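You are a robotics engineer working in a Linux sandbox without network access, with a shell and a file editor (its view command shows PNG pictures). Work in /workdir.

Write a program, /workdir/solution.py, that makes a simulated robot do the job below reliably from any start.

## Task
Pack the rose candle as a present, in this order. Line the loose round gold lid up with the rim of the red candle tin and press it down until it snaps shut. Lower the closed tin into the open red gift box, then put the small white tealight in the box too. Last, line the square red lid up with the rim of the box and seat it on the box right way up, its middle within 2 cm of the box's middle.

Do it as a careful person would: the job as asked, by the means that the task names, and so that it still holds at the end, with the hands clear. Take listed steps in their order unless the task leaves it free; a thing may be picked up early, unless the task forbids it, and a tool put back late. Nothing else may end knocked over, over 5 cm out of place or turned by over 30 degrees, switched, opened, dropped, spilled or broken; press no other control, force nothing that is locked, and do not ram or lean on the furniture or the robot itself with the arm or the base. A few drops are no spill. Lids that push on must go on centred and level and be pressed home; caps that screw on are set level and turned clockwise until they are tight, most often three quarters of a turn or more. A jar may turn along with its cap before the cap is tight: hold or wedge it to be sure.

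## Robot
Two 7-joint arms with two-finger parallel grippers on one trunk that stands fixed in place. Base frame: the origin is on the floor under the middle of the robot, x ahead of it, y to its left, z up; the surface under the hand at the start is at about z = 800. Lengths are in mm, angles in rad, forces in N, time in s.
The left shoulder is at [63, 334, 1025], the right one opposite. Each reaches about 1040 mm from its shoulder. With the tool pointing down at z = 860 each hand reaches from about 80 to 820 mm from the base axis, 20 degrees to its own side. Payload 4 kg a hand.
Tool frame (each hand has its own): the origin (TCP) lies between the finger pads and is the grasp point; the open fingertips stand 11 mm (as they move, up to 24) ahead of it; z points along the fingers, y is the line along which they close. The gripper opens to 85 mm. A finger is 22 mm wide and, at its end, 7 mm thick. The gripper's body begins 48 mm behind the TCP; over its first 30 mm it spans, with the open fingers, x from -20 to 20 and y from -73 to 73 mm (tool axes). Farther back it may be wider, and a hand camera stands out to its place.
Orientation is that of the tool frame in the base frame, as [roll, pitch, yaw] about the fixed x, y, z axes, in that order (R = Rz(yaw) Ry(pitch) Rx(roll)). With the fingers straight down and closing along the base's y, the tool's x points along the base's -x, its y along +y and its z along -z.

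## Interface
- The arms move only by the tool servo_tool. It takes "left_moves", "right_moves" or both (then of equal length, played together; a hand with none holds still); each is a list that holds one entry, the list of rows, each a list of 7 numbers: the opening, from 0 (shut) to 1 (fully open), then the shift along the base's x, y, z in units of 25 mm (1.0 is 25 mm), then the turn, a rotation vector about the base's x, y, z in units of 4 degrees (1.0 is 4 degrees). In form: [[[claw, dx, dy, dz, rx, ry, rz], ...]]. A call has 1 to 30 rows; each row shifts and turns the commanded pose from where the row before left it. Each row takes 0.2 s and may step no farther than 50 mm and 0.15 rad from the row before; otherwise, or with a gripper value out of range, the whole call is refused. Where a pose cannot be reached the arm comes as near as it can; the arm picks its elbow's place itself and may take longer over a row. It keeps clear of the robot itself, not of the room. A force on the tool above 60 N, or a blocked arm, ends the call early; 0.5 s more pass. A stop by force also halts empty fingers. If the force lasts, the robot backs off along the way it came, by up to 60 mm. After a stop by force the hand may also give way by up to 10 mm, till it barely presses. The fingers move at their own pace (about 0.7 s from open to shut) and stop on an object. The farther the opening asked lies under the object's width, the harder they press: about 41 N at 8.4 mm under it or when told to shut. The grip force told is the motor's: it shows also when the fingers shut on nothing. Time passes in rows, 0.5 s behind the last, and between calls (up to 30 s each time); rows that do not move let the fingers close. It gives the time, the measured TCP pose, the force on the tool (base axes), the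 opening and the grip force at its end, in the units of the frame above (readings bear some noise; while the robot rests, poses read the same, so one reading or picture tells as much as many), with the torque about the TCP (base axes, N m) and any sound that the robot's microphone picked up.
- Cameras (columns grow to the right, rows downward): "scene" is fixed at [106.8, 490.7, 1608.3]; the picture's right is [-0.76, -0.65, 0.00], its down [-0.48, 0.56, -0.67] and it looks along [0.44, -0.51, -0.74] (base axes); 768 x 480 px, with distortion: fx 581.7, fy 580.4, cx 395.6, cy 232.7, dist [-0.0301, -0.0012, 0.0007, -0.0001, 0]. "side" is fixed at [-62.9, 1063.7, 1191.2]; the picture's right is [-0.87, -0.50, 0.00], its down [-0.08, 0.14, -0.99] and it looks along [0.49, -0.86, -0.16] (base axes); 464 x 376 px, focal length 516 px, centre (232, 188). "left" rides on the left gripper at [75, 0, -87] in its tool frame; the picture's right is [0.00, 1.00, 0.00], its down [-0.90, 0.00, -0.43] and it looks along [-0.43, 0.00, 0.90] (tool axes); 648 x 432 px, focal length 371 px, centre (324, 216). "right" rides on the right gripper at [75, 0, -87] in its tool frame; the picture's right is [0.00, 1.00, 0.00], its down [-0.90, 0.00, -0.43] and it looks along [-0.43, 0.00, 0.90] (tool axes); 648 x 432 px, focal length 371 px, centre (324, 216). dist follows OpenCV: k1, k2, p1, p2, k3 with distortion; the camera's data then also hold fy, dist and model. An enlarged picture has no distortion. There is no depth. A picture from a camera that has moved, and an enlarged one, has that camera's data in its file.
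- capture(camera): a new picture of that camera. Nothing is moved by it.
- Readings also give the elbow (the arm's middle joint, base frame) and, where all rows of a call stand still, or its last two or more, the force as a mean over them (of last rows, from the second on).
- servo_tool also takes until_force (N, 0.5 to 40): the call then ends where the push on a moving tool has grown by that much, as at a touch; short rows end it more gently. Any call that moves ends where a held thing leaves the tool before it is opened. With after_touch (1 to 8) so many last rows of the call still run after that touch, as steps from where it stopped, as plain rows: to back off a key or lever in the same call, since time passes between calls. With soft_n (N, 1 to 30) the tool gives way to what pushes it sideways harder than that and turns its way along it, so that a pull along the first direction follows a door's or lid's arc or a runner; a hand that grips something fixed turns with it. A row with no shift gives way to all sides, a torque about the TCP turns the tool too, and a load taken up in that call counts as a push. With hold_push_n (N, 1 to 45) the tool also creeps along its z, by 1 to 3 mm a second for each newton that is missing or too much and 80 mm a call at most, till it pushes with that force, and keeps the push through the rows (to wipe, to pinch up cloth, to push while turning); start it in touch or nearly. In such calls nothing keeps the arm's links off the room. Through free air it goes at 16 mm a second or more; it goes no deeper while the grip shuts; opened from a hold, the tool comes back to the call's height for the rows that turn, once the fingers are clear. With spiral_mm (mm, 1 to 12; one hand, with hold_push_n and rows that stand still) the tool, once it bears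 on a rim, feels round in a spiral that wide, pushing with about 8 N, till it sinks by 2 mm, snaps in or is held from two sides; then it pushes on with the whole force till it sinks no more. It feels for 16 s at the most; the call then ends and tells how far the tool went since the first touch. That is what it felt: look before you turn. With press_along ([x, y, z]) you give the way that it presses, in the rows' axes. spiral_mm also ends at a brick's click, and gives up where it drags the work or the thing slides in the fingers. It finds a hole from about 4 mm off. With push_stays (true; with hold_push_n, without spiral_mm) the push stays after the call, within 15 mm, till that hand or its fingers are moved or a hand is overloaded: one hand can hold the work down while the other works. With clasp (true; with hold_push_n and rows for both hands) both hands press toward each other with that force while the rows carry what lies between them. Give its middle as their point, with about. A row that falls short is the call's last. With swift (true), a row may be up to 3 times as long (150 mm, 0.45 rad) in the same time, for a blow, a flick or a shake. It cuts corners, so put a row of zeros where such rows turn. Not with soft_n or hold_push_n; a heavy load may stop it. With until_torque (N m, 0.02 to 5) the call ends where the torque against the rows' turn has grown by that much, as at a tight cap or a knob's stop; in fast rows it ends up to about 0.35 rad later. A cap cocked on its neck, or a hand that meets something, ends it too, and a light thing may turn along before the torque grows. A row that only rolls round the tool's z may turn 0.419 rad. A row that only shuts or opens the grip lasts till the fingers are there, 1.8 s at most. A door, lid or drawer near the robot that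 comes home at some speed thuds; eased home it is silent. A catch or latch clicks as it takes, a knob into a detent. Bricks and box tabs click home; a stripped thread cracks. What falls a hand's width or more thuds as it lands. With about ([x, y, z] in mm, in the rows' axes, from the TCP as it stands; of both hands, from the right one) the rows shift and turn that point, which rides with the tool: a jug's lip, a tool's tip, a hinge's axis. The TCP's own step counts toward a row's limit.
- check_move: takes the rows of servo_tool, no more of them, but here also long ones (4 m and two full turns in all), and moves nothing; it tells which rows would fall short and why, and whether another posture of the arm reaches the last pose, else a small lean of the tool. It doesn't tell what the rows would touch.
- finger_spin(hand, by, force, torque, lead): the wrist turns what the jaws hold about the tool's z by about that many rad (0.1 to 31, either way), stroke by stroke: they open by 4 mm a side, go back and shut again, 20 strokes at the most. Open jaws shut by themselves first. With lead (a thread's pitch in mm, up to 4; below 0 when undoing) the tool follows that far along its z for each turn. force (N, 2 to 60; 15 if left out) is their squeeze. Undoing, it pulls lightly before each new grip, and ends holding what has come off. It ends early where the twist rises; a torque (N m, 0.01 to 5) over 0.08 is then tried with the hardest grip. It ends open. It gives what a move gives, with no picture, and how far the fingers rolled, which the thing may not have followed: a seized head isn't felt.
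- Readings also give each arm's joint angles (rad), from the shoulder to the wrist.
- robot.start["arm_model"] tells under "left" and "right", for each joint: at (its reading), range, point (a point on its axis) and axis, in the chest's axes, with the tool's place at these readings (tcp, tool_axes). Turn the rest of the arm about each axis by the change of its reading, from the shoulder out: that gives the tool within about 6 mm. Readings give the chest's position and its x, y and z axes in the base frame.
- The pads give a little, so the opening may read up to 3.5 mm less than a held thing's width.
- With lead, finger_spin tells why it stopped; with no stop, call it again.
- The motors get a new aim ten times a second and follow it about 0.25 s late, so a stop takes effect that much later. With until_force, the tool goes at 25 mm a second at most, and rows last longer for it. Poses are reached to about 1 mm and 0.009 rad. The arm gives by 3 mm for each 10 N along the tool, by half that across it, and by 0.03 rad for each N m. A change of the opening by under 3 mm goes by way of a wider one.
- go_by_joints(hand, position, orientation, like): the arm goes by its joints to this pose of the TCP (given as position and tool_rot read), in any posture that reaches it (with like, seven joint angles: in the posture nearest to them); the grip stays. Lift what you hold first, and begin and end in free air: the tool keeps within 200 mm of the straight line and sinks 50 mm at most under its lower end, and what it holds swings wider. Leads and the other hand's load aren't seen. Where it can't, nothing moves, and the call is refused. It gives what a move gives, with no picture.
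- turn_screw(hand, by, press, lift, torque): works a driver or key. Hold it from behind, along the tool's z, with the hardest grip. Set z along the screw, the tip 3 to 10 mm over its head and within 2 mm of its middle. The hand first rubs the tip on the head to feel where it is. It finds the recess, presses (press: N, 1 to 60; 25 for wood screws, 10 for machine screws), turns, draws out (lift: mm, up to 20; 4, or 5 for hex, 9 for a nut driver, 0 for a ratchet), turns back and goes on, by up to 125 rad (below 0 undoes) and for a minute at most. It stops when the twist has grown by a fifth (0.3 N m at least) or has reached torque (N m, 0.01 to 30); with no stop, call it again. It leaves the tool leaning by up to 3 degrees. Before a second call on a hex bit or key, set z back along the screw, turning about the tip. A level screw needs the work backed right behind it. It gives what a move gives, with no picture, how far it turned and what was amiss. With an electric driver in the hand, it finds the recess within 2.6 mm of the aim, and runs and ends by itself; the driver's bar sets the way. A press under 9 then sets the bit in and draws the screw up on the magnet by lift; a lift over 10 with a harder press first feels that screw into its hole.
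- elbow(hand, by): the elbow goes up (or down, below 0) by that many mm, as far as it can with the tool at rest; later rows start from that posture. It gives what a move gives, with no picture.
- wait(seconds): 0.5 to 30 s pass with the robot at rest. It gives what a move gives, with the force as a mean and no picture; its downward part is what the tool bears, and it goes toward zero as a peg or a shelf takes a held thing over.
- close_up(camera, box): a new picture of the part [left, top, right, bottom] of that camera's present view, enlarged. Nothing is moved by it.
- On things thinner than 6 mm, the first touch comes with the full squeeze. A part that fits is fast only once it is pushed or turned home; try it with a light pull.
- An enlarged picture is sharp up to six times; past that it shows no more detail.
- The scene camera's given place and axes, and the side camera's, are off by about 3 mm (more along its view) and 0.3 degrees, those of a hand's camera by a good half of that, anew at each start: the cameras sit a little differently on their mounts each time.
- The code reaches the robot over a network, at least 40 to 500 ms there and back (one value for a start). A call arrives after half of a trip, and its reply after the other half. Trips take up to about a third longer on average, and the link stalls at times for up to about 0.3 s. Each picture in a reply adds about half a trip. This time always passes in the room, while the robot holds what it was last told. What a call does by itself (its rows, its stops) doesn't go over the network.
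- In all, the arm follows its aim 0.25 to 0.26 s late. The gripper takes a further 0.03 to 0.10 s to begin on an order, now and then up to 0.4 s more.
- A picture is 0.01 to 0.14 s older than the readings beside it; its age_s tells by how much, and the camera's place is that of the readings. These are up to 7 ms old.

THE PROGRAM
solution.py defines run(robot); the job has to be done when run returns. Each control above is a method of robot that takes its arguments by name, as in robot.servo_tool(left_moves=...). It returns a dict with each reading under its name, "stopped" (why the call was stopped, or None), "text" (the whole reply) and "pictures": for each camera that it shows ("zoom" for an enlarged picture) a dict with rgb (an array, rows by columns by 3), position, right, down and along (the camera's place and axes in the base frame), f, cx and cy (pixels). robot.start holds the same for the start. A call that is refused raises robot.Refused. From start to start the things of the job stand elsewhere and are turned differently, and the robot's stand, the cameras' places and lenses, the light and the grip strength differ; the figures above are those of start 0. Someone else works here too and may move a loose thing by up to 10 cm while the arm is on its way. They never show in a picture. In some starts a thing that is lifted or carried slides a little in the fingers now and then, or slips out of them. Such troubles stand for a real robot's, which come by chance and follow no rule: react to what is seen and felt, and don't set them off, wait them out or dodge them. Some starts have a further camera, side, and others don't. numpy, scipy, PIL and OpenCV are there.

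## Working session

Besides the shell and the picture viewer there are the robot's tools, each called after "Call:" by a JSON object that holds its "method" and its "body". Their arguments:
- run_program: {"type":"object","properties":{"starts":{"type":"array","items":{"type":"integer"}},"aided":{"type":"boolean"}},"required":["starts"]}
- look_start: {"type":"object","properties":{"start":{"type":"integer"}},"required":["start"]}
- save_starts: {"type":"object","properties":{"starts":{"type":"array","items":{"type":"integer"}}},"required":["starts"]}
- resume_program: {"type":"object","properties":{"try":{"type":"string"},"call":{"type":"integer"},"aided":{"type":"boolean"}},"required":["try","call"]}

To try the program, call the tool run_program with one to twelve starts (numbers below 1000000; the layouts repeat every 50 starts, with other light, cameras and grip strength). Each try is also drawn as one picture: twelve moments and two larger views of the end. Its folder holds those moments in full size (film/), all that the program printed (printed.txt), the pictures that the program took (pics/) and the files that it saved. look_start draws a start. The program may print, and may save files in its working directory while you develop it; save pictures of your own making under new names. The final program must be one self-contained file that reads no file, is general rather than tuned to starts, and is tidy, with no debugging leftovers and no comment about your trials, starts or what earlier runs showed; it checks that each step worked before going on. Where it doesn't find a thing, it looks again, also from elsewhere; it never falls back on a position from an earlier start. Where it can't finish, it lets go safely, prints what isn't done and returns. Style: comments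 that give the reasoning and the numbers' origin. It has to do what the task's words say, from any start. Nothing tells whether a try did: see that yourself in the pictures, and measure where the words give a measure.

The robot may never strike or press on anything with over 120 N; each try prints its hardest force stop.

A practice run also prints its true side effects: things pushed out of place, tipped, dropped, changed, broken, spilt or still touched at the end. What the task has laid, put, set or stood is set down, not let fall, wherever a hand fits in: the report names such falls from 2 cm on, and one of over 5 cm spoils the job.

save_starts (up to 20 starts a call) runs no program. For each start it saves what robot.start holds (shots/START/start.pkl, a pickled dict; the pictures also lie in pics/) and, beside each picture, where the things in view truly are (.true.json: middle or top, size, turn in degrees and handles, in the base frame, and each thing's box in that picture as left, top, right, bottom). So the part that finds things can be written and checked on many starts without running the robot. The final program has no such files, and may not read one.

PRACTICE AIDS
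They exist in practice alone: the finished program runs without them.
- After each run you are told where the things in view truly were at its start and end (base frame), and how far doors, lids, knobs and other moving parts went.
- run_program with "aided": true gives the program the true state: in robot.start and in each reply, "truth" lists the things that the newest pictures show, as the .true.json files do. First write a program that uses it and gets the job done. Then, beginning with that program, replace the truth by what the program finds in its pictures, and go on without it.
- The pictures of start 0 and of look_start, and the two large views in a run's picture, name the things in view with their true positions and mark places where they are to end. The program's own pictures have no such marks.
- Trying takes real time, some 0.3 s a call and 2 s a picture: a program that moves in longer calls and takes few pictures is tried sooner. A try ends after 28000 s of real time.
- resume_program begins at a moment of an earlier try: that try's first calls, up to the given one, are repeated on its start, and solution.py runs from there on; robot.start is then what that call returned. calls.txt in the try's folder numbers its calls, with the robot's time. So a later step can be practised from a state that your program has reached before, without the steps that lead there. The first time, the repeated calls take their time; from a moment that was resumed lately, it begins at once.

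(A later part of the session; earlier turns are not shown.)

```bash
cd /workdir; cat src/e_job.py | head -520
```

```text
from d_eyes import *  #DEV


# ------------------------------------------------------------------- the job

@dataclass(frozen=True)
class Grasp:
    width: float          # of the part that is gripped
    tips: float           # height of the fingertips' lowest corner over the thing's foot
    middle: float         # height at which the pads' middle line crosses the thing's axis
    play: float           # how much wider the fingers come down
    aside: float = 0.0    # how far it sits toward the lower corner of pads that lean


GRASPS = {
    "gold lid": Grasp(70.0, 0.6, 7.0, 15.0, 4.0),    # thin: as deep as the table lets the fingers
    "closed tin": Grasp(70.0, 33.0, 43.5, 15.0),     # by its lid, which keeps the hand high in the box
    "tealight": Grasp(38.0, 2.5, 10.0, 18.0),
    "box lid": Grasp(18.0, 32.5, 41.0, 22.0, -22.0),      # across a loop of the bow, which is taller than the knot
}
TURNING_GRASPS = {        # what has fallen over is taken by its middle, so that either end may go down
    "gold lid": Grasp(70.0, 0.6, 5.5, 15.0, 7.5),
    "closed tin": Grasp(68.0, 10.0, 24.5, 15.0),
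    "tealight": Grasp(38.0, 1.5, 8.5, 18.0, 6.0),
}
BOW_TWIST = 8.0           # the bow stands this many degrees off the lid's sides
# For hooking a lid on: from its middle to its low side, its tilt, and how far beyond the rim that side
# comes down, which is a few times the error of seeing and aiming.
HOOKS = {"gold lid": (35.0, 9.0, 5.5), "box lid": (98.0, 6.0, 7.0)}
HOVERS = (32, 26, 20)     # the box lid comes in as high over the rim as the shelf allows, in case it has sagged
LEANS = (0, 10, 17, 21, 25, -10, -17, -21, -25)
STEEPEST = 55             # at a steeper lean the hand's body touches the table
ATTEMPTS = 10


def grasp_load(kind, grasp, lean):
    """How a thing will sit in the hand if it is to be level at this lean."""
    on_end = np.radians(np.clip(wrap(lean, 180), -STEEPEST, STEEPEST))
    sin, cos = abs(np.sin(on_end)), np.cos(on_end)
    aside = grasp.aside * np.copysign(1, on_end)
    from_tips = (grasp.middle - grasp.tips - (11 - grasp.aside) * sin) / cos       # a finger is 22 mm wide
    load = Load(kind, np.zeros(3), lean, BOW_TWIST * SHAPES[kind].square, grasp.width)
    return replace(load, foot=(aside, 0, fingertip(grasp.width) - from_tips) - load.axes[:, 2] * grasp.middle)


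def loads(thing):
    """The ways in which a thing may be held."""
    if thing.slant < ASLANT:
        return [grasp_load(thing.kind, GRASPS[thing.kind], lean) for lean in LEANS]
    if thing.shape.square:
        return [grasp_load(thing.kind, GRASPS[thing.kind], lean) for lean in range(-45, 46, 10)]
    return [grasp_load(thing.kind, TURNING_GRASPS[thing.kind], lean) for lean in range(-175, 180, 10)]


def headings(arm, first, step):
    """first + k * step, over all the headings that this arm's wrist can take."""
    every = first % step + step * np.arange(-480 // step, 480 // step)
    return every[abs(every * SIGN[arm.side] - 180) < 235]


def stayed(planned, thing, within=8.0):
    """Whether a thing is still about where a plan had it."""
    return (np.linalg.norm(thing.foot - planned.foot) < within and abs(thing.slant - planned.slant) < ASLANT
            and abs(wrap(thing.bearing - planned.bearing, 90 if thing.kind == "box" else 180)) < within)


class Job:
    def __init__(self, robot):
        self.robot = robot
        self.world = World()
        self.arms = [Arm(robot, side, self.world) for side in SIGN]
        self.arms[0].other, self.arms[1].other = self.arms[::-1]
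        self.eyes = Eyes(robot, self.world, self.arms)
        self.looks = []           # of the last survey
        self.grip_in_use = None   # (kind, side, pose)
        self.failed_grips = []

    # ---- where to stand and look

    def nearest(self, arm, poses, cost, what):
        """The pose of least cost, with a little added for turning the wrist."""
        cost = cost + abs(poses[:, 3] - arm.pose[3]) / 1500
        if not np.isfinite(cost).any():
            raise NoRoom(f"the {arm.side} hand has no room to {what}")
        return poses[np.argmin(cost)]

    def park(self, arm):
        """Take a hand back in front of its own shoulder, clear of the table."""
        poses = np.array([[290, 520 * SIGN[arm.side], 1120, h, 0] for h in headings(arm, 0, 15)], float)
        if np.linalg.norm(arm.pose[:3] - poses[0, :3]) > 20:
            arm.travel(self.nearest(arm, poses, arm.risk(poses, arm.opening), "rest"))
            arm.unwind()

    def view(self, arm, thing, attitudes, offsets, beside=None):
        """The best pose to look at a thing from, with its top at one of these places in the tool frame."""
        poses = np.array([[*(thing.top - attitude([0, 0, 0, *a]) @ offset), *a]
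                          for a, offset in itertools.product(attitudes, offsets)])
        beside = arm.other.pose[None] if beside is None else beside
        cost = arm.risk(poses, arm.opening, lifts=(-10, 0), load=arm.load, beside=beside)
        if arm.load:
            cost += arm.risk(poses, arm.opening, lifts=(-10,), load=arm.load.sagged()).clip(0, 0.6)
        mount = self.eyes.mount[arm.side]
        free = free_view(mount, arm.opening, arm.load)
        rim = thing.outline(thing.shape.height, thing.shape.half + 5, 24)
        others = [t for t in self.world.things.values() if t.kind != thing.kind]
        for i in np.flatnonzero(np.isfinite(cost)):
            camera = mount.moved(poses[i, :3], attitude(poses[i]))
            seen = sample(free, camera.project(rim)) * ~hidden(rim, camera.place, others)
            cost[i] += 2 * (1 - seen.mean()) + np.linalg.norm(poses[i, :3] - thing.top) / 250
        return self.nearest(arm, poses, cost, f"look at the {thing.kind}")

    def watch(self, arm, thing, beside=None):
        """Bring an empty hand to where it sees a thing from 230 mm or more, at any heading."""
        attitudes = itertools.product(headings(arm, 0, 20), (15, 30, 45, -15, -30))
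        offsets = [(75 - 0.27 * d, y, d - 87) for d in (230, 300, 380, 460, 560) for y in (-0.3 * d, 0, 0.3 * d)]
        arm.travel(self.view(arm, thing, attitudes, offsets, beside))

    def see(self, kind, *arms):
        """Find a thing from where these hands are."""
        thing = self.eyes.find(kind, *arms)
        if not thing:
            raise Setback(f"the {kind} is not where it was")
        return thing

    def look_from_above(self, arm, kind, pose):
        """Bring the hand over a thing, turned as in this pose, and find it; failing that, from higher up."""
        near = itertools.product((-20, 0, 20, 40, 60), (0, -45, 45, -90, 90), (60, 85, 110, 140, 180))
        arm.travel(self.view(arm, self.world[kind], [pose[3:]], near))
        if self.eyes.find(kind, arm):
            return self.world[kind]
        far = itertools.product((-80, -30, 20, 70), (0, -80, 80), (210, 260, 310))
        arm.travel(self.view(arm, self.world[kind], [pose[3:]], far))
        return self.see(kind, arm)

    def survey(self):
        """Look over the whole table, each hand from two places, then into what was hidden from there."""
        world, self.looks = self.world, []
        for arm, places in zip(self.arms, ((370, 130), (-80, -260))):
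            for y in places:
                # From here the table's whole depth shows above the fingers.
                poses = np.array([[max(world.wall - 410, 340), y, 1200, h, 15] for h in headings(arm, 0, 10)])
                cost = arm.risk(poses, 85) + abs(poses[:, 3]) / 60
                arm.travel(self.nearest(arm, poses, cost, "look over the table"))
                self.looks.append(self.eyes.look(arm))
                world.wall = find_wall(self.looks) or world.wall
            self.park(arm)
        for where in self.best_guess, self.least_seen, self.box_floor, self.best_guess, self.least_seen:
            missing = self.eyes.take_stock(self.looks)
            if not missing or not world.things:
                return
            spot = where(missing[0]) or self.least_seen(missing[0])
            arm = self.arms[0] if spot.foot[1] > 0 else self.arms[1]
            print('LOOK AGAIN', missing, spot.foot)  #DEV
            self.watch(arm, spot)
            self.looks.append(self.eyes.look(arm))
            self.park(arm)
        self.eyes.take_stock(self.looks)

    def table_grid(self, margin, beyond=0):
        """Places on the table this far from its front and back, along the stretch where the things are."""
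        ys = [thing.foot[1] for thing in self.world.things.values()]
        return np.mgrid[self.world.wall - DEPTH + margin:self.world.wall - margin:20,
                        min(ys) - beyond:max(ys) + beyond + 1:20, TABLE:TABLE + 1].reshape(3, -1).T

    def best_guess(self, kind):
        return self.eyes.guesses.get(kind)

    def box_floor(self, kind):
        if kind in self.world.dropped and "box" in self.world.things:
            return Thing("gold lid", self.world["box"].foot)

    def least_seen(self, kind):
        """The place where a tealight, the smallest thing, would have been seen worst."""
        things, feet = list(self.world.things.values()), self.table_grid(20, 80)
        feet = feet[np.min([thing.distance(feet + UP * 10) for thing in things], 0) > 19]
        tops = feet[:, None] + Thing("tealight", np.zeros(3)).outline(17, n=8)
        seen = sum(look.sees(tops, things).mean(1) ** 2 for look in self.looks)
        return Thing("tealight", feet[seen.argmin()])

    # ---- where to take a thing and where to put it

    def in_box(self, kind):
        return self.world["box"].covers(self.world[kind].middle, -10)

    def open_for(self, kind):
        """The opening with which the fingers come down on a thing; in the box, 3 mm a side has to do."""
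        return GRASPS[kind].width + (6 if kind == "closed tin" and self.in_box(kind) else GRASPS[kind].play)

    def picks(self, arm, load):
        """Poses in which the thing can be taken, and how tight each is."""
        thing = self.world[load.kind]
        free = not (thing.shape.square or thing.tipped)
        first, step = (self.world["box"].yaw + 45, 10) if free else (thing.bearing + load.twist, 180)
        poses = np.array([load.pose_at(thing.foot, h, thing.pitch(h)) for h in headings(arm, first, step)])
        # The line on which the fingers close is always level, so it has to be level in the thing too.
        poses = poses[(abs(poses[:, 4]) <= STEEPEST)
                      & (abs(attitude(poses)[:, :, 1] @ thing.axes[:, 2]) < np.sin(np.radians(ASLANT)))]
        return poses, np.maximum(arm.risk(poses, self.open_for(load.kind), (0, 25, 70), skip=[load.kind]),
                                 arm.risk(poses, load.width, skip=[load.kind]))

    def places(self, arm, load):
        """Poses in which a load ends where the job wants it, and how tight each is."""
        if not arm.load and self.world[load.kind].slant > 4:
            raise NoRoom(f"the {load.kind} lies aslant")
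        if load.kind == "gold lid":
            poses = [load.pose_at(self.world["tin"].top - UP * LID_DEPTH["gold lid"], h) for h in headings(arm, 0, 10)]
            lifts, opening = (0, 25, 60), 85
        elif load.kind == "closed tin":
            # The fingers' links only fit in along a diagonal of the box. They are widest 48 mm up the
            # hand, so the tin goes off the middle by as much as centres them.
            box = self.world["box"]
            off = 48 * np.sin(np.radians(load.lean)) + np.array([0, -2.5, 2.5])
            poses = [load.pose_at(box.foot + UP * BOX_FLOOR + ahead(h) * d, h)
                     for h in headings(arm, box.yaw + 45, 90) for d in off]
            lifts, opening = (0, 15, 40, 110), load.width + 5
        elif load.kind == "tealight":
            # No hand gets down to the floor beside the tin, so the tealight is set on the tin's flat lid.
            poses = [load.pose_at(self.world["closed tin"].top, h) for h in headings(arm, self.world["box"].yaw, 15)]
            lifts, opening = (0, 25, 60), load.width + 12
        else:
            box = self.world["box"]
            seat = box.top - UP * LID_DEPTH["box lid"]
            poses = [load.pose_at(seat, h) for h in headings(arm, box.yaw + load.twist, 90)]
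            lifts, opening = (0, LID_DEPTH["box lid"] + HOVERS[-1]), 40
        poses = np.array(poses)
        return poses, arm.risk(poses, opening, lifts, skip=["tin", "closed tin", load.kind])

    def spots(self, arm, load):
        """Poses that stand a load on bare wood, best near at hand and in reach of both arms.

        The hand cannot lean far enough to turn a thing from upside down to upright in one go; that is
        laid on its side, where there is room to take it anew from the opposite lean.
        """
        pitch = min((p for p in (0, 90, -90, 180) if abs(wrap(load.lean + p)) <= STEEPEST), key=abs)
        things = [t for t in self.world.things.values() if t.kind != load.kind]
        size = np.hypot(*Thing.lying(load.kind, 0, pitch).rims()[:, :2].T).max()
        feet = self.table_grid(size + 20)
        room = np.min([side_distance(t.shape, (feet - t.foot) @ t.axes) for t in things], 0) - size
        rings = feet[:, None] + Thing("tin", np.zeros(3)).outline(0, size + 15, 16)
        strange = sum(look.sees(rings) * (look.colour("wood", rings) < 0.1) for look in self.looks).mean(1)
        here = arm.frame[0] if arm.load else self.world[load.kind].foot
        cost = (np.exp(-room.clip(0) / 20) + 0.6 * strange + np.linalg.norm(feet - here, axis=1) / 1000
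                + np.hypot(feet[:, 0] - 450, feet[:, 1]) / 600)
        best, turns = [i for i in np.argsort(cost) if room[i] > 10][:40:3], headings(arm, 0, 20)
        at_origin = np.array([load.pose_at(Thing.lying(load.kind, h, pitch).foot, h, pitch) for h in turns])
        poses = (at_origin + np.pad(feet[best], ((0, 0), (0, 2)))[:, None]).reshape(-1, 5)
        opening = load.width + GRASPS[load.kind].play
        risk = arm.risk(poses, opening, (0, 40), skip=[load.kind]) + abs(pitch) / 30
        if abs(pitch) == 90:
            risk += arm.risk(poses * (1, 1, 1, 1, -1), opening, (0, 70), skip=[load.kind]).clip(0, 2.5)
        if load.kind == "box lid":      # the bow is left pointing the way in which the wrist has most choice
            risk += abs(wrap(poses[:, 3] - 50 * SIGN[arm.side], 180)) / 100
        return poses, risk + np.repeat(cost[best], len(turns))

    def plan(self, kind, targets):
        """The hand, the lean and the heading that leave most room both in taking and in putting."""
        best = (np.inf,)
        for arm, load in itertools.product(self.arms, loads(self.world[kind])):
            picks, pick_risk = self.picks(arm, load)
            if not np.isfinite(pick_risk).any():
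                continue
            for _, _, pose in (grip for grip in self.failed_grips if grip[:2] == (kind, arm.side)):
                pick_risk += 0.15 * np.exp(-abs(picks[:, 3] - pose[3]) / 40)      # try another way next time
            places, place_risk = targets(arm, load)
            if not len(places):
                continue
            cost = (pick_risk[:, None] + place_risk + abs(picks[:, 3:4] - places[:, 3]) / 900
                    + abs(picks[:, 3:4] - arm.pose[3]) / 3000 + (picks[:, 4:] ** 2 + places[:, 4] ** 2) / 6000
                    + max(0, -SIGN[arm.side] * picks[0, 1]) / 400)
            i, j = np.unravel_index(np.argmin(cost), cost.shape)
            if cost[i, j] < best[0]:
                best = cost[i, j], arm, load, picks[i], places[j]
        if len(best) == 1:
            raise NoRoom(f"neither hand has room to move the {kind}")
        print('  plan', kind, best[1].side, round(best[0], 2), best[3].round(), best[4].round())  #DEV
        return best[1:]

    # ---- taking and letting go

    def approach(self, kind, targets):
        """Bring the open fingers just over a thing; plan anew whenever it turns out to lie elsewhere.

        Gives the hand, the load as it will be, the pose to grip in and the pose planned to put it in.
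        """
        for _ in range(5):
            arm, load, pick, place = self.plan(kind, targets)
            self.grip_in_use = kind, arm.side, pick
            planned = self.world[kind]

            def pose_for(thing):
                heading = pick[3] + wrap(thing.bearing - planned.bearing, 180)
                return load.pose_at(thing.foot, heading, thing.pitch(heading))

            self.park(arm.other)
            arm.grip(85)
            if not stayed(planned, self.look_from_above(arm, kind, pick)):
                continue
            arm.grip(self.open_for(kind))
            tallest = planned.rims()[:, 2].max() + (BOW.height - planned.shape.height) * (kind == "box lid")
            tips = pick[2] + (hand_points(round(load.width)) @ attitude(pick)[2]).min()
            arm.travel(raised(pose_for(self.world[kind]), tallest + 14 - tips))
            if self.eyes.find(kind, arm) and stayed(planned, self.world[kind]):
                return arm, load, pose_for(self.world[kind]), place
            arm.shift(UP * 30)
        raise Setback(f"the {kind} does not stay in one place")

    def take(self, kind, targets):
        """Pick a thing up. Gives the hand and the pose planned to put it in."""
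        arm, load, pick, place = self.approach(kind, targets)
        thing = self.world[kind]
        arm.aim_over(pick)
        if arm.sink_to(pick[2], force=4.0) and arm.frame[0][2] > pick[2] + 2:
            raise Setback(f"the fingers met something on the way down to the {kind}")
        arm.trim()
        arm.grip(0)
        width = arm.opening
        if abs(width - load.width) > 4:
            arm.grip(self.open_for(kind))
            raise Setback(f"the fingers shut to {width:.0f} mm, which is not the {kind}'s width")
        # The fingers have centred it between them; along them it sits where it was seen.
        tcp, axes = arm.frame
        arm.load = replace(load, foot=(thing.foot - tcp) @ axes * (1, 0, 1), width=width)
        del self.world.things[kind]
        self.world.carried.add(kind)
        arm.shift(UP * 25)
        return arm, place

    def let_go(self, arm, play, rise, floor=None):
        """Open by this much, rise, and note the thing as settled there, on this height if it is known."""
        thing = replace(arm.held, tilt=tuple(unit(np.array(arm.held.tilt)) * 90 * round(arm.held.slant / 90)))
        self.world.move(thing.shifted(UP * (floor - thing.lowest)) if floor else thing)
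        width, arm.load = arm.load.width, None
        arm.grip(width + play)
        arm.shift(UP * rise, step=15.0)

    def aim_at(self, arm, target, place, watcher=None):
        """Carry the load to its target and look at both; gives the pose that puts it in place."""
        for _ in range(5):
            planned, lean = self.world[target], arm.load.lean
            if watcher:
                poses = np.array([raised(place, LID_DEPTH["box lid"] + hover) for hover in HOVERS])
                arm.travel(self.nearest(arm, poses, arm.risk(poses, arm.opening) + (0, 0.2, 0.4), "reach the box"))
                thing = self.see(target, watcher, arm)
            else:
                thing = self.look_from_above(arm, target, place)
            poses, risk = self.places(arm, arm.load)
            place = self.nearest(arm, poses, risk + abs(poses[:, 3] - arm.pose[3]) / 300, f"put the {arm.load.kind}")
            if stayed(planned, thing, 15) and abs(place[3] - arm.pose[3]) < 25 and arm.load.lean == lean:
                return place
        raise Setback(f"the {target} does not stay in one place")

    def hook_on(self, arm, place):
        """Put a held lid on its rim, to end at the pose place. Returns whether it went on.

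        Both lids fit closer than the hand can aim. So the lid comes down tilted with its low side
        beyond the rim, is drawn back till that side bears on the rim and has centred it, and is
        levelled about that side.
        """
        load, level = arm.load, attitude(place)
        depth, (reach, tilt, offset) = LID_DEPTH[load.kind], HOOKS[load.kind]
        # The low side is the one that tilts the wrist away from the wall; of a square lid, a corner.
        if SHAPES[load.kind].square:
            toward = min((ahead(place[3] - load.twist + 45 + 90 * k) for k in range(4)), key=lambda d: d[0])
        else:
            toward = -ahead(place[3]) * np.copysign(1, place[4])
        rim = place[:3] + level @ load.foot + UP * depth
        level = turn_onto(level @ load.axes[:, 2], UP) @ level
        low_side = load.foot + reach * toward @ level       # in the tool frame
        drop = reach * np.sin(np.radians(tilt))

        def frames(start, end, n):
            """From one (low side's place, tilt) to another."""
            tilts = [turn(np.cross(UP, toward), t) @ level for t in np.linspace(start[1], end[1], n + 1)[1:]]
            return [(p - axes @ low_side, axes) for p, axes in zip(np.linspace(start[0], end[0], n + 1)[1:], tilts)]

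        arm.travel(raised(place, depth + 18))
        above = rim + toward * (reach + offset) + UP * 4
        arm.play(frames((rim + toward * reach + UP * 18, 0), (above, tilt), 4))
        arm.trim()
        met = arm.touch(4 + drop + 3, force=1.5)
        low = arm.frame[0] + arm.frame[1] @ low_side
        print('  hook: met', met, 'low side under rim', round(rim[2] - low[2], 1), 'of', round(drop, 1))  #DEV
        if met and rim[2] - low[2] > 0.3 * drop:
            low += UP * 0.8
            drawn = low - toward * (offset + 3)
            arm.play(frames((low, tilt), (low, tilt), 1) + frames((low, tilt), (drawn, tilt), 5))
            arm.play(frames((drawn, tilt), (drawn - toward * 2.5, 0), 6), until_force=6.0)
            arm.play([(arm.aim[0], level)])
            arm.touch(arm.held.foot[2] - (rim[2] - depth) + 5, force=4.0)
            print('  hook: sunk', round(rim[2] - arm.held.foot[2], 1), 'moved', (arm.held.foot - rim).round(1))  #DEV
            if abs(rim[2] - depth - arm.held.foot[2]) < 3.5 + depth / 6:
                return True
        arm.shift(UP * (rim[2] + 12 + drop - arm.held.foot[2]))
        return False

    def put_on(self, arm, target, place, watcher=None):
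        """Put a held lid on. Where it misses the rim, one of them has shifted since it was seen."""
        for _ in range(3):
            place = self.aim_at(arm, target, place, watcher)
            if self.hook_on(arm, place):
                return
            print('MISSED RIM')  #DEV
        raise Setback(f"the {arm.load.kind} does not go over the rim")

    def set_down(self, arm, place, clear):
        """Lower the load from clear above its place till it stands."""
        arm.travel(raised(place, clear))
        met = arm.sink_to(place[2] - 12)
        short = arm.frame[0][2] - place[2]
        print('  set down: met', met, 'short', round(short, 1))  #DEV
        if not met or short > 8:
            arm.shift(UP * (clear - short))
            raise Setback(f"the {arm.load.kind} did not come to stand where it should")

    def set_aside(self, arm):
        """Stand what a hand holds on a free part of the table."""
        kind = arm.load.kind
        place = self.nearest(arm, *self.spots(arm, arm.load), f"put the {kind} down")
        arm.travel(raised(place, 25))
        arm.sink_to(place[2] - 15)
        print('  set aside', kind, place.round(), 'short', round(arm.frame[0][2] - place[2], 1))  #DEV
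        self.let_go(arm, GRASPS[kind].play, 45, TABLE)

    def fetch(self, kind):
        """Pick a thing up, ready to take it to its place.

        One that has fallen over, or that no single grip brings to its place, is first stood on a free
        part of the table.
        """
        world = self.world
        for _ in range(5):
            if kind == "gold lid" and kind in world.dropped and world[kind].slant < ASLANT:
                # It looks much the same either way up, but its hollow is 10 mm deep.
                arm = self.approach(kind, self.picks)[0]
                if self.feel_top(arm, kind) < -5:
                    world.move(world[kind].flipped())
                arm.shift(UP * 30)
            with suppress(NoRoom):
                taken = self.take(kind, self.places)
                world.dropped.discard(kind)
                return taken
            self.set_aside(self.take(kind, self.spots)[0])
        raise Setback(f"no grip brings the {kind} to its place")

    def feel_top(self, arm, kind):
        """Touch the middle of a thing's top with shut fingers; gives how much higher than thought it is."""
        top, pose = self.world[kind].top, arm.pose
        corner = np.array([11 * np.sign(round(pose[4] / 5)), 0, fingertip(0)])      # the lowest of the tips
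        over = np.array([*(top + UP * 15 - attitude(pose) @ corner), *pose[3:]])
        arm.shift(UP * max(over[2] - pose[2], 0))
        arm.grip(0)
        arm.travel(over)
        arm.trim()
        arm.touch(30)
        proud = (arm.frame[0] + arm.frame[1] @ corner - top)[2]
        print('  press: proud', round(proud, 1))  #DEV
        return proud

    # ---- the steps

    def close_tin(self):
        world = self.world
        if world.snapped:
            return
        if "closed tin" in world.things:      # the lid lies on it already
            arm = self.approach("closed tin", self.picks)[0]
        else:
            arm, place = self.fetch("gold lid")
            self.put_on(arm, "tin", place)
            self.let_go(arm, 15, 40, TABLE)
            del world.things["tin"]
            world.move(replace(world.things.pop("gold lid"), kind="closed tin"))
            self.see("closed tin", arm)
        self.press_lid(arm)
        if not world.snapped:
            tin = world.things.pop("closed tin")
            world.move(replace(tin, kind="tin"))
            world.move(Thing("gold lid", tin.top - UP * 7))
            self.set_aside(self.take("gold lid", self.spots)[0])
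            raise Setback("the gold lid lay askew or did not snap, and was taken off again")

    def press_lid(self, arm):
        """Press on the middle of the gold lid with shut fingers till it is heard to snap."""
        for force in (40, 45):
            # A lid that lies level on the rim stands 1 to 2 mm proud; one that is askew, 4 mm or more.
            if abs(self.feel_top(arm, "closed tin")) > 3.5:
                break
            arm.press(force)
            if self.world.snapped:
                return
        arm.shift(UP * 25)

    def pack(self, kind, clear, play, rise, floor=None):
        """Set a thing down in the box from this height, open by play, rise, and see that it is there."""
        try:
            arm, place = self.fetch(kind)
        except NoRoom:
            # Where it has fallen in, it may lie out of the hand's reach.
            if not self.in_box(kind) or (kind == "closed tin" and self.world[kind].slant > ASLANT):
                raise
        else:
            self.set_down(arm, self.aim_at(arm, "box", place), clear)
            self.let_go(arm, play, rise, floor)
            self.see(kind, arm)
            self.eyes.find("box", arm)
            if not self.in_box(kind):
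                raise Setback(f"the {kind} has come to stand beside the box")
        self.world.packed.add(kind)

    def put_tin_in_box(self):
        self.pack("closed tin", 110, 6, 75, TABLE + BOX_FLOOR)

    def put_tealight_in_box(self):
        self.pack("tealight", 61, 12, 70)

    def put_lid_on_box(self):
        """The lid hides the box from the hand that holds it, so the other hand watches from the side."""
        world = self.world
        if "box lid" not in world.packed:
            arm, place = self.fetch("box lid")
```

```bash
cd /workdir; sed -n 520,600p src/e_job.py; cat src/b_arm.py
```

```text
            arm, place = self.fetch("box lid")
            watcher = arm.other
            self.watch(watcher, world["box"], np.array([arm.pose, place, raised(place, 50)]))
            self.put_on(arm, "box", place, watcher)
            self.let_go(arm, 22, 50)
            world.packed.add("box lid")
            self.see("box lid", watcher, arm)
        # It can only lie level and this low with the rim inside it. The box was last seen before
        # the lid drew it along, by up to 10 mm.
        lid = world["box lid"]
        off = lid.foot - (world["box"].top - UP * LID_DEPTH["box lid"])
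        print('  SEATED', off.round(1), np.round(lid.tilt, 1))  #DEV
        if np.hypot(*off[:2]) > 18 or abs(off[2]) > 8 or lid.slant > 6:
            world.packed.remove("box lid")
            raise Setback("the box lid is not seated")

    def free_hands(self):
        """Lift clear, put down what is held, and draw both hands back, open."""
        for arm in sorted(self.arms, key=lambda a: a.pose[2]):
            if arm.pose[2] < TABLE + 165:
                arm.shift(UP * min(45, TABLE + 165 - arm.pose[2]))
            if arm.load:
                self.park(arm.other)
                self.set_aside(arm)
        for arm in sorted(self.arms, key=lambda a: -a.pose[2]):
            self.park(arm)
            arm.grip(85)

    def finish(self):
        """Leave the hands empty and clear; what has no place to go is lowered where it is."""
        for _ in range(3):
            try:
                return self.free_hands()
            except (Setback, self.robot.Refused) as setback:
                print(f"Setback: {setback}.")
            for arm in (arm for arm in self.arms if arm.load):
                with suppress(Setback, self.robot.Refused):
                    arm.sink_to(arm.frame[0][2] - (arm.held.foot[2] - TABLE) - 10)
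                    self.let_go(arm, 12, 45)

    def run(self):
        steps = [self.close_tin, self.put_tin_in_box, self.put_tealight_in_box, self.put_lid_on_box]
        setbacks = Counter()
        while steps and sum(setbacks.values()) < ATTEMPTS and max(setbacks.values(), default=0) < 4:
            try:
                self.free_hands()
                self.survey()
                while steps:
                    print("STEP", steps[0].__name__)  #DEV
                    self.grip_in_use = None
                    steps[0]()
                    steps.pop(0)
            except (Setback, self.robot.Refused) as setback:
                print(f"Setback: {setback}.")
                setbacks[str(setback)] += 1
                self.failed_grips += [self.grip_in_use] if self.grip_in_use else []
        self.finish()
        print("Not done: " + ", ".join(step.__name__.replace("_", " ") for step in steps) if steps else "The present is packed.")


def run(robot):
    Job(robot).run()
from a_geometry import *  #DEV


# ------------------------------------------------------------ moving one arm

@dataclass(frozen=True)
class Load:
    """A thing as it sits in the hand."""
    kind: str
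    foot: np.ndarray      # in the tool frame
    lean: float           # the hand's lean at which it is level
    twist: float          # the hand's heading less the thing's yaw
    width: float          # the opening at which it is held
    up: np.ndarray = None     # its axis in the tool frame, once that has been seen

    @property
    def axes(self):
        """Its axes in the tool frame."""
        axes = attitude([0, 0, 0, self.twist, self.lean]).T
        return axes if self.up is None else turn_onto(axes[:, 2], self.up) @ axes

    def points(self):
        return Thing.of(self.kind, self.foot, self.axes).rims()

    def sagged(self):
        """As low as its edge comes if it slides by 5 mm and tips by 10 degrees."""
        return replace(self, foot=self.foot - self.axes[:, 2] * (5 + 0.18 * SHAPES[self.kind].half))

    def pose_at(self, foot, heading, pitch=0.0):
        """The hand's pose that has it at this pitch with its foot at this place."""
        facing = heading, wrap(self.lean + pitch)
        return np.array([*(foot - attitude([0, 0, 0, *facing]) @ self.foot), *facing])


def between(a, b, step):
    """Poses from a to b, at most step mm and 7 degrees apart (a row may turn 8.6)."""
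    n = int(max(np.linalg.norm(b[:3] - a[:3]) / step, np.linalg.norm(b[3:] - a[3:]) / 7)) + 1
    return np.linspace(a, b, n + 1)[1:]


class Arm:
    def __init__(self, robot, side, world):
        self.robot, self.side, self.world = robot, side, world
        self.reply = robot.start
        self.aim = self.frame          # rows count from the commanded pose, so that is kept here
        self.claw = 85.0
        self.load = None
        self.other = None

    # ---- readings

    def read(self, name):
        return np.array(self.reply[f"{self.side}_{name}"], float)

    @property
    def frame(self):
        return self.read("position"), Rotation.from_euler("xyz", self.read("tool_rot")).as_matrix()

    @property
    def opening(self):
        return float(self.read("opening"))

    @property
    def pose(self):
        """The present pose; the last joint's reading tells which turn the heading is in."""
        place, axes = self.frame
        heading = azimuth(axes[:, 1]) - 90
        pose = np.array([*place, heading, np.degrees(np.arctan2(axes[:, 2] @ ahead(heading), -axes[2, 2]))])
        roll = 180 - np.degrees(self.read("joint angles")[6])
        pose[3] += 360 * SIGN[self.side] * round((roll - posture(self.side, pose[None])[2][0]) / 360)
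        return pose

    @property
    def held(self):
        """The load as a thing in the room."""
        place, axes = self.frame
        return Thing.of(self.load.kind, place + axes @ self.load.foot, axes @ self.load.axes)

    # ---- motion

    def play(self, frames, loose=False, **options):
        """Go through these (place, axes), one a row. Returns whether something stopped the arm."""
        for first in range(0, len(frames), 30):
            rows, aims = [], [self.aim, *frames[first:first + 30]]
            for (place, axes), (next_place, next_axes) in zip(aims, aims[1:]):
                swing = Rotation.from_matrix(next_axes @ axes.T).as_rotvec(degrees=True)
                rows.append([self.claw / 85, *((next_place - place) / 25).tolist(), *(swing / 4).tolist()])
            self.reply = self.robot.servo_tool(**{f"{self.side}_moves": [rows]}, **options)
            self.aim = aims[-1]
            self.world.snapped |= "hold_push_n" in options and "snap" in str(self.reply.get("heard"))
            trace(self, options)  #DEV
            stopped = bool(self.reply["stopped"])
            astray = np.linalg.norm(self.frame[0] - self.aim[0]) > 15 or "out of reach" in self.reply["text"]
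            if stopped or astray or loose:
                self.aim = self.frame
            if self.load and (self.opening < self.load.width - 6 or "left the tool" in str(self.reply["stopped"])):
                kind, self.load = self.load.kind, None
                self.claw = self.opening
                self.world.dropped.add(kind)
                raise Setback(f"the {kind} slipped out of the fingers")
            if stopped:
                return True
            if astray and not loose:
                raise Setback(f"the {self.side} hand fell short of its aim")
        return False

    def shift(self, by, step=10.0, **options):
        place, axes = self.aim
        n = int(np.linalg.norm(by) / step) + 1
        return self.play([(place + np.asarray(by) * k / n, axes) for k in range(1, n + 1)], **options)

    def touch(self, depth, force=3.0):
        """Sink till the hand or its load meets something. Returns whether it did."""
        return self.shift(-UP * depth, step=4.0, until_force=force)

    def sink_to(self, height, force=3.0):
        """Go straight down to this height of the TCP in true stages. Returns whether it met something."""
        for stage in np.linspace(self.aim[0][2], height, int((self.aim[0][2] - height) / 45) + 2)[1:]:
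            self.trim()
            if self.touch(self.aim[0][2] - stage, force):
                return True
        return False

    def aim_over(self, pose):
        """Make the last few millimetres sideways, to be straight over this pose."""
        self.play([(np.array([*pose[:2], self.aim[0][2]]), attitude(pose))] * 2)

    def grip(self, opening):
        self.claw = float(np.clip(opening, 0, 85))
        self.play([self.aim] * 5)      # the fingers need up to 0.7 s, and may begin 0.4 s late

    def trim(self):
        """Take out the millimetre or so by which the arm stays off its aim."""
        (place, axes), (now, now_axes) = self.aim, self.frame
        if np.linalg.norm(place - now) > 0.7 or abs(axes - now_axes).max() > 0.006:
            self.play([(2 * place - now, axes @ now_axes.T @ axes)] * 2)
            self.aim = place, axes

    def press(self, force):
        """Press straight down with this force, then lift off."""
        self.play([self.aim] * 3, loose=True, hold_push_n=force, press_along=[0, 0, -1])
        # The arm gives 0.6 mm a newton, so the commanded pose now lies that far under the hand.
        give = self.read("force")[2] * 0.6
        self.play([(self.aim[0] + UP * (give + 25) * k / 4, self.aim[1]) for k in range(1, 5)], loose=True)

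    def travel(self, goal):
        """Go to a pose by the lowest way that is clear."""
        start = self.pose
        poses = [start]
        for corner in self.route(start, goal):
            poses += [*between(start, corner, 30.0 if self.load else 40.0), corner]
            start = corner
        if self.play([(pose[:3], attitude(pose)) for pose in poses]):
            raise Setback(f"the {self.side} arm was stopped on its way: {self.reply['stopped']}")

    def unwind(self):
        """Turn the first and third joints back together, where the upper arm stands upright.

        There they turn about the same line and can wind up against each other unnoticed, and later
        the first runs into its end.
        """
        joints = self.read("joint angles")
        if abs(joints[2]) > 0.8:
            with suppress(self.robot.Refused):
                self.reply = self.robot.go_by_joints(
                    hand=self.side, position=self.read("position").tolist(), orientation=self.read("tool_rot").tolist(),
                    like=(joints - joints[2] * np.array([1, 0, 1, 0, 0, 0, 0])).tolist())
            self.aim = self.frame
            print('  UNWOUND', self.side, joints, self.read("joint angles"), self.reply["stopped"])  #DEV

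    # ---- planning

    def gaps(self, poses, opening, skip=(), load=None, beside=None):
        """For each pose the gaps to the things, to the furniture (or the other arm, at the poses
        given as beside), to the arm's limits and to the table."""
        skin = hand_points(round(opening))
        if load:
            skin = np.vstack([skin, load.points()])
        points = poses[:, None, :3] + skin @ attitude(poses).transpose(0, 2, 1)
        table = (points[..., 2] - TABLE - 12 * (skin[:, 2] < -45)).min(1)      # only the fingers are known closely
        things = np.full(len(poses), 100.0)
        for kind, thing in self.world.things.items():
            near = np.linalg.norm(poses[:, :3] - thing.top, axis=1) < 270
            if kind not in skip and near.any():
                things[near] = np.minimum(things[near], thing.distance(points[near]).min(1))
        _, wrist, _, limits = posture(self.side, poses)
        links = self.links(poses)
        # The wrist joint is 55 mm in radius, the forearm 45; hand and camera stay within 95 of their axis.
        solid = [self.world.furniture_distance(points).min(1),
                 self.world.furniture_distance(wrist) - 55,
                 self.world.furniture_distance(links[:, :8]).min(1) - 45]
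        if beside is not None:
            theirs = self.other.links(beside).reshape(-1, 3)
            solid.append(np.linalg.norm(links[:, :, None] - theirs, axis=3).min((1, 2)) - 2 * 95)
        return np.stack([things, np.min(solid, 0), limits, table], 1)

    def links(self, poses):
        """For each pose, 8 points from elbow to wrist and 6 from there to the TCP."""
        elbow, wrist, _, _ = posture(self.side, poses)
        return np.stack([*np.linspace(elbow, wrist, 8), *np.linspace(wrist, poses[:, :3], 6)], 1)

    def risk(self, poses, opening, lifts=(0,), **kwargs):
        """How tight each pose is, also raised by each of the lifts: infinite where it does not fit."""
        risk = np.full(len(poses), np.inf)
        within = posture(self.side, poses)[3] > 0
        if within.any():
            gaps = np.min([self.gaps(raised(poses[within], lift), opening, **kwargs) for lift in lifts], 0)
            spare = gaps - (-1.5, 4.0, 0.0, -3.0)
            risk[within] = np.where(spare.min(1) > 0, np.exp(-abs(spare) / (4.0, 10.0, 12.0, 1.0)).sum(1), np.inf)
        return risk

    def route(self, start, goal):
        """Corners of the shortest clear way between two poses, out of a net of poses around the straight one."""
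        load = self.load and self.load.sagged()
        state = dict(opening=self.opening, load=load, beside=self.other.pose[None])
        ends = np.array([start, goal])
        at_ends = self.gaps(ends, **state) - 1.5
        hang = load.points()[:, 2].max() if load else 24.0

        def lack(poses):
            """By how much each pose lacks the room asked for, which is less close to an end that has less."""
            away = np.linalg.norm(poses[:, None] - ends, axis=2)
            wanted = np.minimum((14, 14, 4, 14), (at_ends + 0.07 * away[..., None]).min(1))
            # Things may have been moved since they were seen, so long ways lead above the tallest.
            height = np.minimum(TABLE + SHAPES["box"].height + 10 + hang, (ends[:, 2] - 20 + 0.6 * away).min(1))
            # A load is kept over the table.
            edge = min(self.world.wall - DEPTH + 50, ends[:, 0].min()) if self.load else 0
            return np.max([(wanted - self.gaps(poses, **state)).max(1), (height - poses[:, 2]) / 8,
                           (edge - poses[:, 0]) / 8], 0).clip(0)

        if lack(between(start, goal, 15.0)).max() == 0:
            return [goal]
        nodes = []
        for share, turned, back, rise in itertools.product(
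                (0, 0.25, 0.5, 0.75, 1), (0, None, 1), (0, 50, 110, 190, 290), (0, 30, 60, 85, 110, 150)):
            place = (start + share * (goal - start))[:3]
            facing = (start + (share if turned is None else turned) * (goal - start))[3:]
            nodes.append([place[0] - back, place[1], max(place[2], ends[:, 2].min() + rise), *facing])
            if not self.load and nodes[-1][2] > TABLE + 130:
                nodes.append([*nodes[-1][:4], 0.0])       # an empty hand may turn upright
        nodes = np.unique(np.round(nodes), axis=0)
        nodes = np.vstack([ends, nodes[lack(nodes) < 5]])
        length = np.linalg.norm(nodes[:, None] - nodes, axis=2) + 30
        fine = np.full(length.shape, np.nan)
        for tries in range(400):
            # A leg is checked only once it is part of the best way; the more have failed, the less
            # are long ones trusted.
            cost = length + np.where(np.isnan(fine), tries * (length / 130) ** 2, fine)
            before = dijkstra(cost, indices=1, return_predecessors=True)[1]
            way = [0]
            while way[-1] != 1:
                way.append(before[way[-1]])
            legs = list(zip(way, way[1:]))
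            if all(fine[leg] < 1e6 for leg in legs):
                return list(nodes[way[1:]])
            for a, b in (leg for leg in legs if np.isnan(fine[leg])):
                worst = lack(between(nodes[a], nodes[b], 15.0)).max()
                fine[a, b] = fine[b, a] = 20 * worst + 3 * worst ** 2 if worst < 8 else 1e6
        raise Setback(f"no clear way was found for the {self.side} hand")
```

```bash
cd /workdir; cat src/a_geometry.py src/c_view.py
```

```text
import itertools
from collections import Counter
from contextlib import suppress
from dataclasses import dataclass, replace
from functools import cached_property, lru_cache

import cv2
import numpy as np
from scipy.sparse.csgraph import dijkstra
from scipy.spatial.transform import Rotation

UP = np.array([0.0, 0.0, 1.0])
TABLE = 800.0             # the height of the sideboard
DEPTH = 420.0             # from its front edge to the wall


class Setback(Exception):
    """A step did not go as planned; the message says what was seen or felt."""


class NoRoom(Setback):
    """No pose of the arms fits."""


# ---------------------------------------------------------------- the things

@dataclass(frozen=True)
class Shape:
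    half: float           # radius, or half the side
    height: float
    top: str = ""         # the colours of its top and of its side
    side: str = ""
    rings: tuple = ()     # the edges that run round it in a picture, from the foot up: (half, height)
    square: bool = False
    wall: float = 0.0     # thickness of the wall where the hand goes inside


# Measured sizes of the things, from the easiest to see to the hardest.
OPEN_TIN = (33.0, 1.2), (33.0, 34.0), (31.5, 45.8)        # label, gold band, inner edge of the rim
SHUT_TIN = (33.0, 1.2), (35.0, 37.8), (34.5, 48.4)        # label, lid
SHAPES = {
    "box": Shape(65.3, 97.0, "white", "red", ((65.3, 0.0), (64.5, 97.0)), True, 2.8),
    "box lid": Shape(69.3, 30.0, "red", "red", ((69.3, 0.0), (68.2, 29.5)), True),
    "white tin": Shape(33.0, 46.0, "white", "white", OPEN_TIN),
    "green tin": Shape(35.0, 49.0, "gold", "green", SHUT_TIN),
    "closed tin": Shape(35.0, 49.0, "gold", "rose", SHUT_TIN),
    "tin": Shape(33.0, 46.0, "rose", "rose", OPEN_TIN),
    "gold lid": Shape(35.0, 11.0, "gold", "", ((35.0, 0.0), (34.45, 10.45))),
    "tealight": Shape(19.0, 17.0, "white", "", ((19.0, 0.0), (18.9, 16.0))),     # its cup mirrors the table
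}
BOX_FLOOR = 3.0
LID_DEPTH = {"gold lid": 6.5, "box lid": 26.5}       # how far each sinks over its rim when it is on
BOW = Shape(35.0, 52.0)   # the bow on the box lid, as a post from the lid's foot
RIBBON = 9.0              # half the width of the ribbon, which runs along the lid's y
ASLANT = 15.0             # beyond this slant a thing has fallen over; up to it, the pads set it straight


@dataclass(frozen=True)
class Thing:
    kind: str
    foot: np.ndarray      # the middle of its underside
    yaw: float = 0.0      # of its sides, in degrees
    tilt: tuple = (0.0, 0.0)      # a turn about the base's x and y that follows the yaw, in degrees

    @staticmethod
    def of(kind, foot, axes):
        up = axes[:, 2]
        tilt = np.degrees(np.arccos(np.clip(up[2], -1, 1))) * ahead(azimuth(up) + 90)
        return Thing(kind, foot, azimuth(axes[:, 0] @ turn(tilt, 1)), tuple(tilt[:2]))

    @staticmethod
    def lying(kind, heading, pitch, spin=0.0):
        """One that is tipped back from this heading, and rests with its middle over the origin."""
        thing = Thing(kind, np.zeros(3), heading + spin, tuple(pitch * ahead(heading - 90)[:2]))
        return thing.shifted(-np.array([*thing.middle[:2], thing.lowest]))

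    @property
    def shape(self):
        return SHAPES[self.kind]

    @cached_property
    def axes(self):
        return turn([*self.tilt, 0], 1) @ turn(UP, self.yaw)

    @property
    def top(self):
        return self.foot + self.axes[:, 2] * self.shape.height

    @property
    def middle(self):
        return (self.foot + self.top) / 2

    @property
    def lowest(self):
        return self.rims()[:, 2].min()

    @property
    def slant(self):
        return np.hypot(*self.tilt)

    @property
    def tipped(self):
        """Whether it stands on neither end."""
        return ASLANT < self.slant < 180 - ASLANT

    @property
    def bearing(self):
        """The heading that a grip has to go by: that of its sides, or of its slant."""
        return self.yaw if self.shape.square else azimuth(self.axes[:, 2]) * self.tipped

    def pitch(self, heading):
        """How far it is tipped back from this heading."""
        return np.degrees(np.arctan2(-self.axes[:, 2] @ ahead(heading), self.axes[2, 2]))

    def shifted(self, by):
        return replace(self, foot=self.foot + by)

    def flipped(self):
        """In the same place, end over end."""
        return Thing.of(self.kind, self.top, self.axes * (1, -1, -1))

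    def rims(self):
        return np.vstack([self.outline(height, n=24) for height in (0, self.shape.height)])

    def outline(self, height, half=None, n=32):
        """n points round it at this height over its foot."""
        angle = np.arange(n) * 2 * np.pi / n
        ring = np.c_[np.cos(angle), np.sin(angle), np.zeros(n)]
        if self.shape.square:
            ring /= np.abs(ring).max(1, keepdims=True)
        return self.foot + (UP * height + (half or self.shape.half) * ring) @ self.axes.T

    def distance(self, points):
        """Signed distance of points from its body."""
        local = (points - self.foot) @ self.axes
        gaps = []
        for shape in (self.shape, BOW) if self.kind == "box lid" else (self.shape,):
            side = side_distance(shape, local)
            if shape.wall:
                side = abs(side + shape.wall / 2) - shape.wall / 2
            gaps.append(corner_distance(side, abs(local[..., 2] - shape.height / 2) - shape.height / 2))
        return np.min(gaps, 0)

    def covers(self, point, margin=0.0):
        """Whether a point lies within its outline, as seen from above."""
        return side_distance(self.shape, (point - self.foot) @ self.axes) < margin


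def side_distance(shape, local):
    if shape.square:
        return corner_distance(abs(local[..., 0]) - shape.half, abs(local[..., 1]) - shape.half)
    return np.hypot(local[..., 0], local[..., 1]) - shape.half


def corner_distance(a, b):
    """Signed distance from a solid corner, given those from its two faces."""
    return np.hypot(np.maximum(a, 0), np.maximum(b, 0)) + np.minimum(np.maximum(a, b), 0)


def turn(axis, degrees):
    return Rotation.from_rotvec(np.radians(degrees) * np.asarray(axis, float)).as_matrix()


def turn_onto(a, b):
    """The least turn that takes one unit vector to another nearby."""
    return turn(unit(np.cross(a, b)), np.degrees(np.arccos(min(a @ b, 1))))


def unit(v):
    return v / np.maximum(np.linalg.norm(v, axis=-1, keepdims=True), 1e-9)


def wrap(degrees, period=360.0):
    return (degrees + period / 2) % period - period / 2


def ahead(heading):
    return np.array([np.cos(np.radians(heading)), np.sin(np.radians(heading)), 0.0])


def azimuth(v):
    return np.degrees(np.arctan2(v[..., 1], v[..., 0]))


# ------------------------------------------------------------------ the hand
# A pose is [x, y, z, heading, lean]. At heading 0 the fingers close along y and the camera is on the
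# robot's side; a lean tips the fingers forward about the closing line, which takes the wrist back
# from the wall and the shelf. The heading is not wrapped, as the wrist cannot turn on for ever.

def attitude(pose):
    pose = np.asarray(pose, float)
    angles = np.stack([np.full(pose.shape[:-1], 180.0), -pose[..., 4], pose[..., 3]], -1)
    return Rotation.from_euler("xyz", angles, degrees=True).as_matrix() * [-1, -1, 1]


def raised(pose, by):
    return pose + np.array([0, 0, by, 0, 0])


def fingertip(opening):
    """How far the tips stand ahead of the TCP: they swing on links 57.5 mm long, 11 mm when open."""
    return np.sqrt(57.5 ** 2 - (opening / 2 - 5.7) ** 2) - 33.0


def hand_parts(opening):
    """The hand as convex parts, each a list of cross-sections (z, x from, x to, y from, y to)."""
    a, t = opening / 2, fingertip(opening)
    parts = [
        [(-48, -20, 20, -30, 30), (-78, -22, 22, -38, 38)],       # palm
        [(-80, -38, 38, -38, 38), (-260, -46, 46, -46, 46)],      # body and wrist
        [(-80, -55, -34, -25, 25), (-118, -55, -34, -25, 25)],    # plug
        [(-78, 60, 98, -45, 45), (-160, 30, 80, -45, 45)],        # camera
    ]
    for s in (-1, 1):
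        parts += [
            [(t, -11, 11, s * a, s * (a + 7)), (t - 6, -11, 11, s * a, s * (a + 13)),
             (t - 38, -11, 11, s * a, s * (a + 14))],                                     # pad
            [(t - 38, -13.5, 13.5, s * a, s * (a + 20)), (t - 51, -13.5, 13.5, s * a, s * (a + 32)),
             (-86, -13.5, 13.5, s * 30, s * 70)],                                         # outer links
            [(t - 42, -19.5, 19.5, s * (a + 2), s * (a + 16)), (-78, -19.5, 19.5, s * 8, s * 24)],  # inner link
        ]
    return parts


@lru_cache(maxsize=None)
def hand_points(opening):
    """Points on the hand's skin in the tool frame: 7 mm apart on the fingers, 20 mm farther back."""
    points = []
    for part in hand_parts(opening):
        spacing = 7.0 if part[0][0] > -45 else 20.0
        for near, far in zip(part, part[1:]):
            for z, x0, x1, y0, y1 in np.linspace(near, far, int((near[0] - far[0]) / spacing) + 2):
                xs, ys = (np.linspace(p, q, int(abs(q - p) / (1.7 * spacing)) + 2) for p, q in ((x0, x1), (y0, y1)))
                points += [(x, y, z) for x in xs for y in ys if x in (x0, x1) or y in (y0, y1)]
    return np.unique(np.round(points, 1), axis=0)


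# ------------------------------------------------------------------- the arm
# Lengths and limits are those of robot.start["arm_model"].

UPPER_ARM, FOREARM, WRIST = 420.8, 314.4, 309.5
SIGN = {"left": 1, "right": -1}


def posture(side, poses):
    """Elbow and wrist with the elbow up, the wrist's roll, and the room left to the arm's limits.

    The roll is counted from where the last joint reads 180 degrees; that joint ends 5 degrees short
    of it on both sides. The room is in mm, with a degree counted as 2 mm.
    """
    shoulder = np.array([60.0, 330.0 * SIGN[side], 1025.0])
    axes = attitude(poses)
    wrist = poses[:, :3] - WRIST * axes[:, :, 2]
    span = np.linalg.norm(wrist - shoulder, axis=1, keepdims=True)
    line = (wrist - shoulder) / span
    along = (UPPER_ARM ** 2 - FOREARM ** 2 + span ** 2) / (2 * span)
    aside = np.sqrt(np.maximum(UPPER_ARM ** 2 - along ** 2, 0))
    elbow = shoulder + along * line + aside * unit(UP - line * line[:, 2:])
    forearm = unit(wrist - elbow)
    bend = np.degrees(np.arccos(np.clip((forearm * axes[:, :, 2]).sum(1), -1, 1)))
    hinge = np.cross(forearm, axes[:, :, 2])
    roll = np.degrees(np.arctan2(-(hinge * axes[:, :, 0]).sum(1), (hinge * axes[:, :, 1]).sum(1)))
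    rough = poses[:, 3] - azimuth(line)
    swivel = wrap(roll - rough)       # how far the forearm is turned from where it bends the wrist down
    roll = SIGN[side] * (rough + swivel)
    room = np.min([UPPER_ARM + FOREARM - 10 - span[:, 0], span[:, 0] - 260, 2 * (110 - abs(swivel)),
                   2 * (114 - bend), 2 * (bend - 20), 2 * (roll - 7), 2 * (353 - roll)], 0)
    return elbow, wrist, roll, room


# ------------------------------------------------------------------ the room

class World:
    """What has been seen: the things on the table, and the wall behind it."""

    def __init__(self):
        self.things = {}
        self.wall = None
        self.carried = set()      # the kinds that a hand has lifted
        self.dropped = set()      # those that have slipped out of it and may lie any way up
        self.packed = set()       # those that have been set down in the box
        self.snapped = False

    def __getitem__(self, kind):
        if kind not in self.things:
            raise Setback(f"the {kind} has not been found")
        return self.things[kind]

    def move(self, thing):
        """Note a thing's new place. The box takes along what is in it."""
        old = self.things.get(thing.kind)
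        if thing.kind == "box" and old:
            swing = turn(UP, wrap(thing.yaw - old.yaw, 90))
            for kind in self.packed & set(self.things):
                self.things[kind] = replace(self[kind], foot=thing.foot + swing @ (self[kind].foot - old.foot))
        self.things[thing.kind] = thing

    def furniture_distance(self, points):
        """Distance from the wall and from the shelf on it.

        The shelf is 240 mm deep with its underside 535 mm over the table. Its brackets reach 165 mm
        out and down; they are taken to be everywhere along it.
        """
        out, under = self.wall - points[..., 0], TABLE + 535 - points[..., 2]
        brackets = corner_distance((out + under - 168) / np.sqrt(2), -under)
        return np.min([out, corner_distance(out - 240, under), brackets], 0)
from b_arm import *  #DEV


# -------------------------------------------------------------------- seeing

@dataclass(frozen=True)
class Camera:
    place: np.ndarray
    axes: np.ndarray      # columns: right, down, along
    f: float
    centre: np.ndarray
    size: tuple           # columns, rows

    @staticmethod
    def of(picture):
        return Camera(np.array(picture["position"], float),
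                      np.array([picture["right"], picture["down"], picture["along"]], float).T,
                      picture["f"], np.array([picture["cx"], picture["cy"]]) - 0.5, picture["rgb"].shape[1::-1])

    def moved(self, place, axes):
        return replace(self, place=place + axes @ self.place, axes=axes @ self.axes)

    def seen_from(self, place, axes):
        return self.moved(-place @ axes, axes.T)

    def project(self, points):
        local = (points - self.place) @ self.axes
        return self.centre + self.f * local[..., :2] / np.maximum(local[..., 2:], 1e-3)

    def onto(self, pixels, height):
        """Where the rays of these pixels meet a level plane."""
        rays = np.insert((np.asarray(pixels, float) - self.centre) / self.f, 2, 1.0, axis=-1) @ self.axes.T
        return self.place + rays * (height - self.place[2]) / np.minimum(rays[..., 2:], -1e-3)


def sample(image, pixels):
    """The image at these pixels, interpolated; zero outside it."""
    flat = np.clip(pixels, -1e4, 1e4).astype(np.float32).reshape(-1, 1, 2)
    values = [cv2.remap(image, flat[i:i + 30000], None, cv2.INTER_LINEAR) for i in range(0, len(flat), 30000)]
    return np.concatenate(values).reshape(pixels.shape[:-1] + image.shape[2:])


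def free_view(camera, opening, load=None):
    """1 where a camera, given in a hand's tool frame, looks past that hand and what it holds."""
    free = np.ones(camera.size[::-1], np.float32)
    solids = [np.array([(x, y, z) for z, x0, x1, y0, y1 in part for x in (x0, x1) for y in (y0, y1)])
              for part in hand_parts(opening)]
    for solid in solids + ([load.points()] if load else []):
        if ((solid - camera.place) @ camera.axes[:, 2]).min() > 5:
            hull = cv2.convexHull(np.clip(camera.project(solid), -1e4, 1e4).astype(np.int32))
            cv2.fillConvexPoly(free, hull, 0.0)
    return cv2.erode(free, np.ones((13, 13)))     # 6 px is 2 mm at the fingers


def hidden(points, eye, things):
    """Which points lie behind one of the things, as seen from the eye."""
    behind = np.zeros(points.shape[:-1], bool)
    for thing in things:
        start = (points - thing.foot) @ thing.axes
        rays = unit(eye - points) @ thing.axes
        rays /= np.maximum(rays[..., 2:], 0.1)
        for shape in (thing.shape, BOW) if thing.kind == "box lid" else (thing.shape,):
            # Follow each ray through the heights that the thing takes up.
            heights = np.linspace(np.maximum(start[..., 2:], 0), shape.height, 8)
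            side = side_distance(shape, start + rays * (heights - start[..., 2:]))
            within = (side_distance(shape, start) < 0) & (shape.wall > 0)
            behind |= np.where(within, side[-1] > -shape.wall - 2, side.min(0) < 2) & (start[..., 2] < shape.height - 2)
    return behind
```

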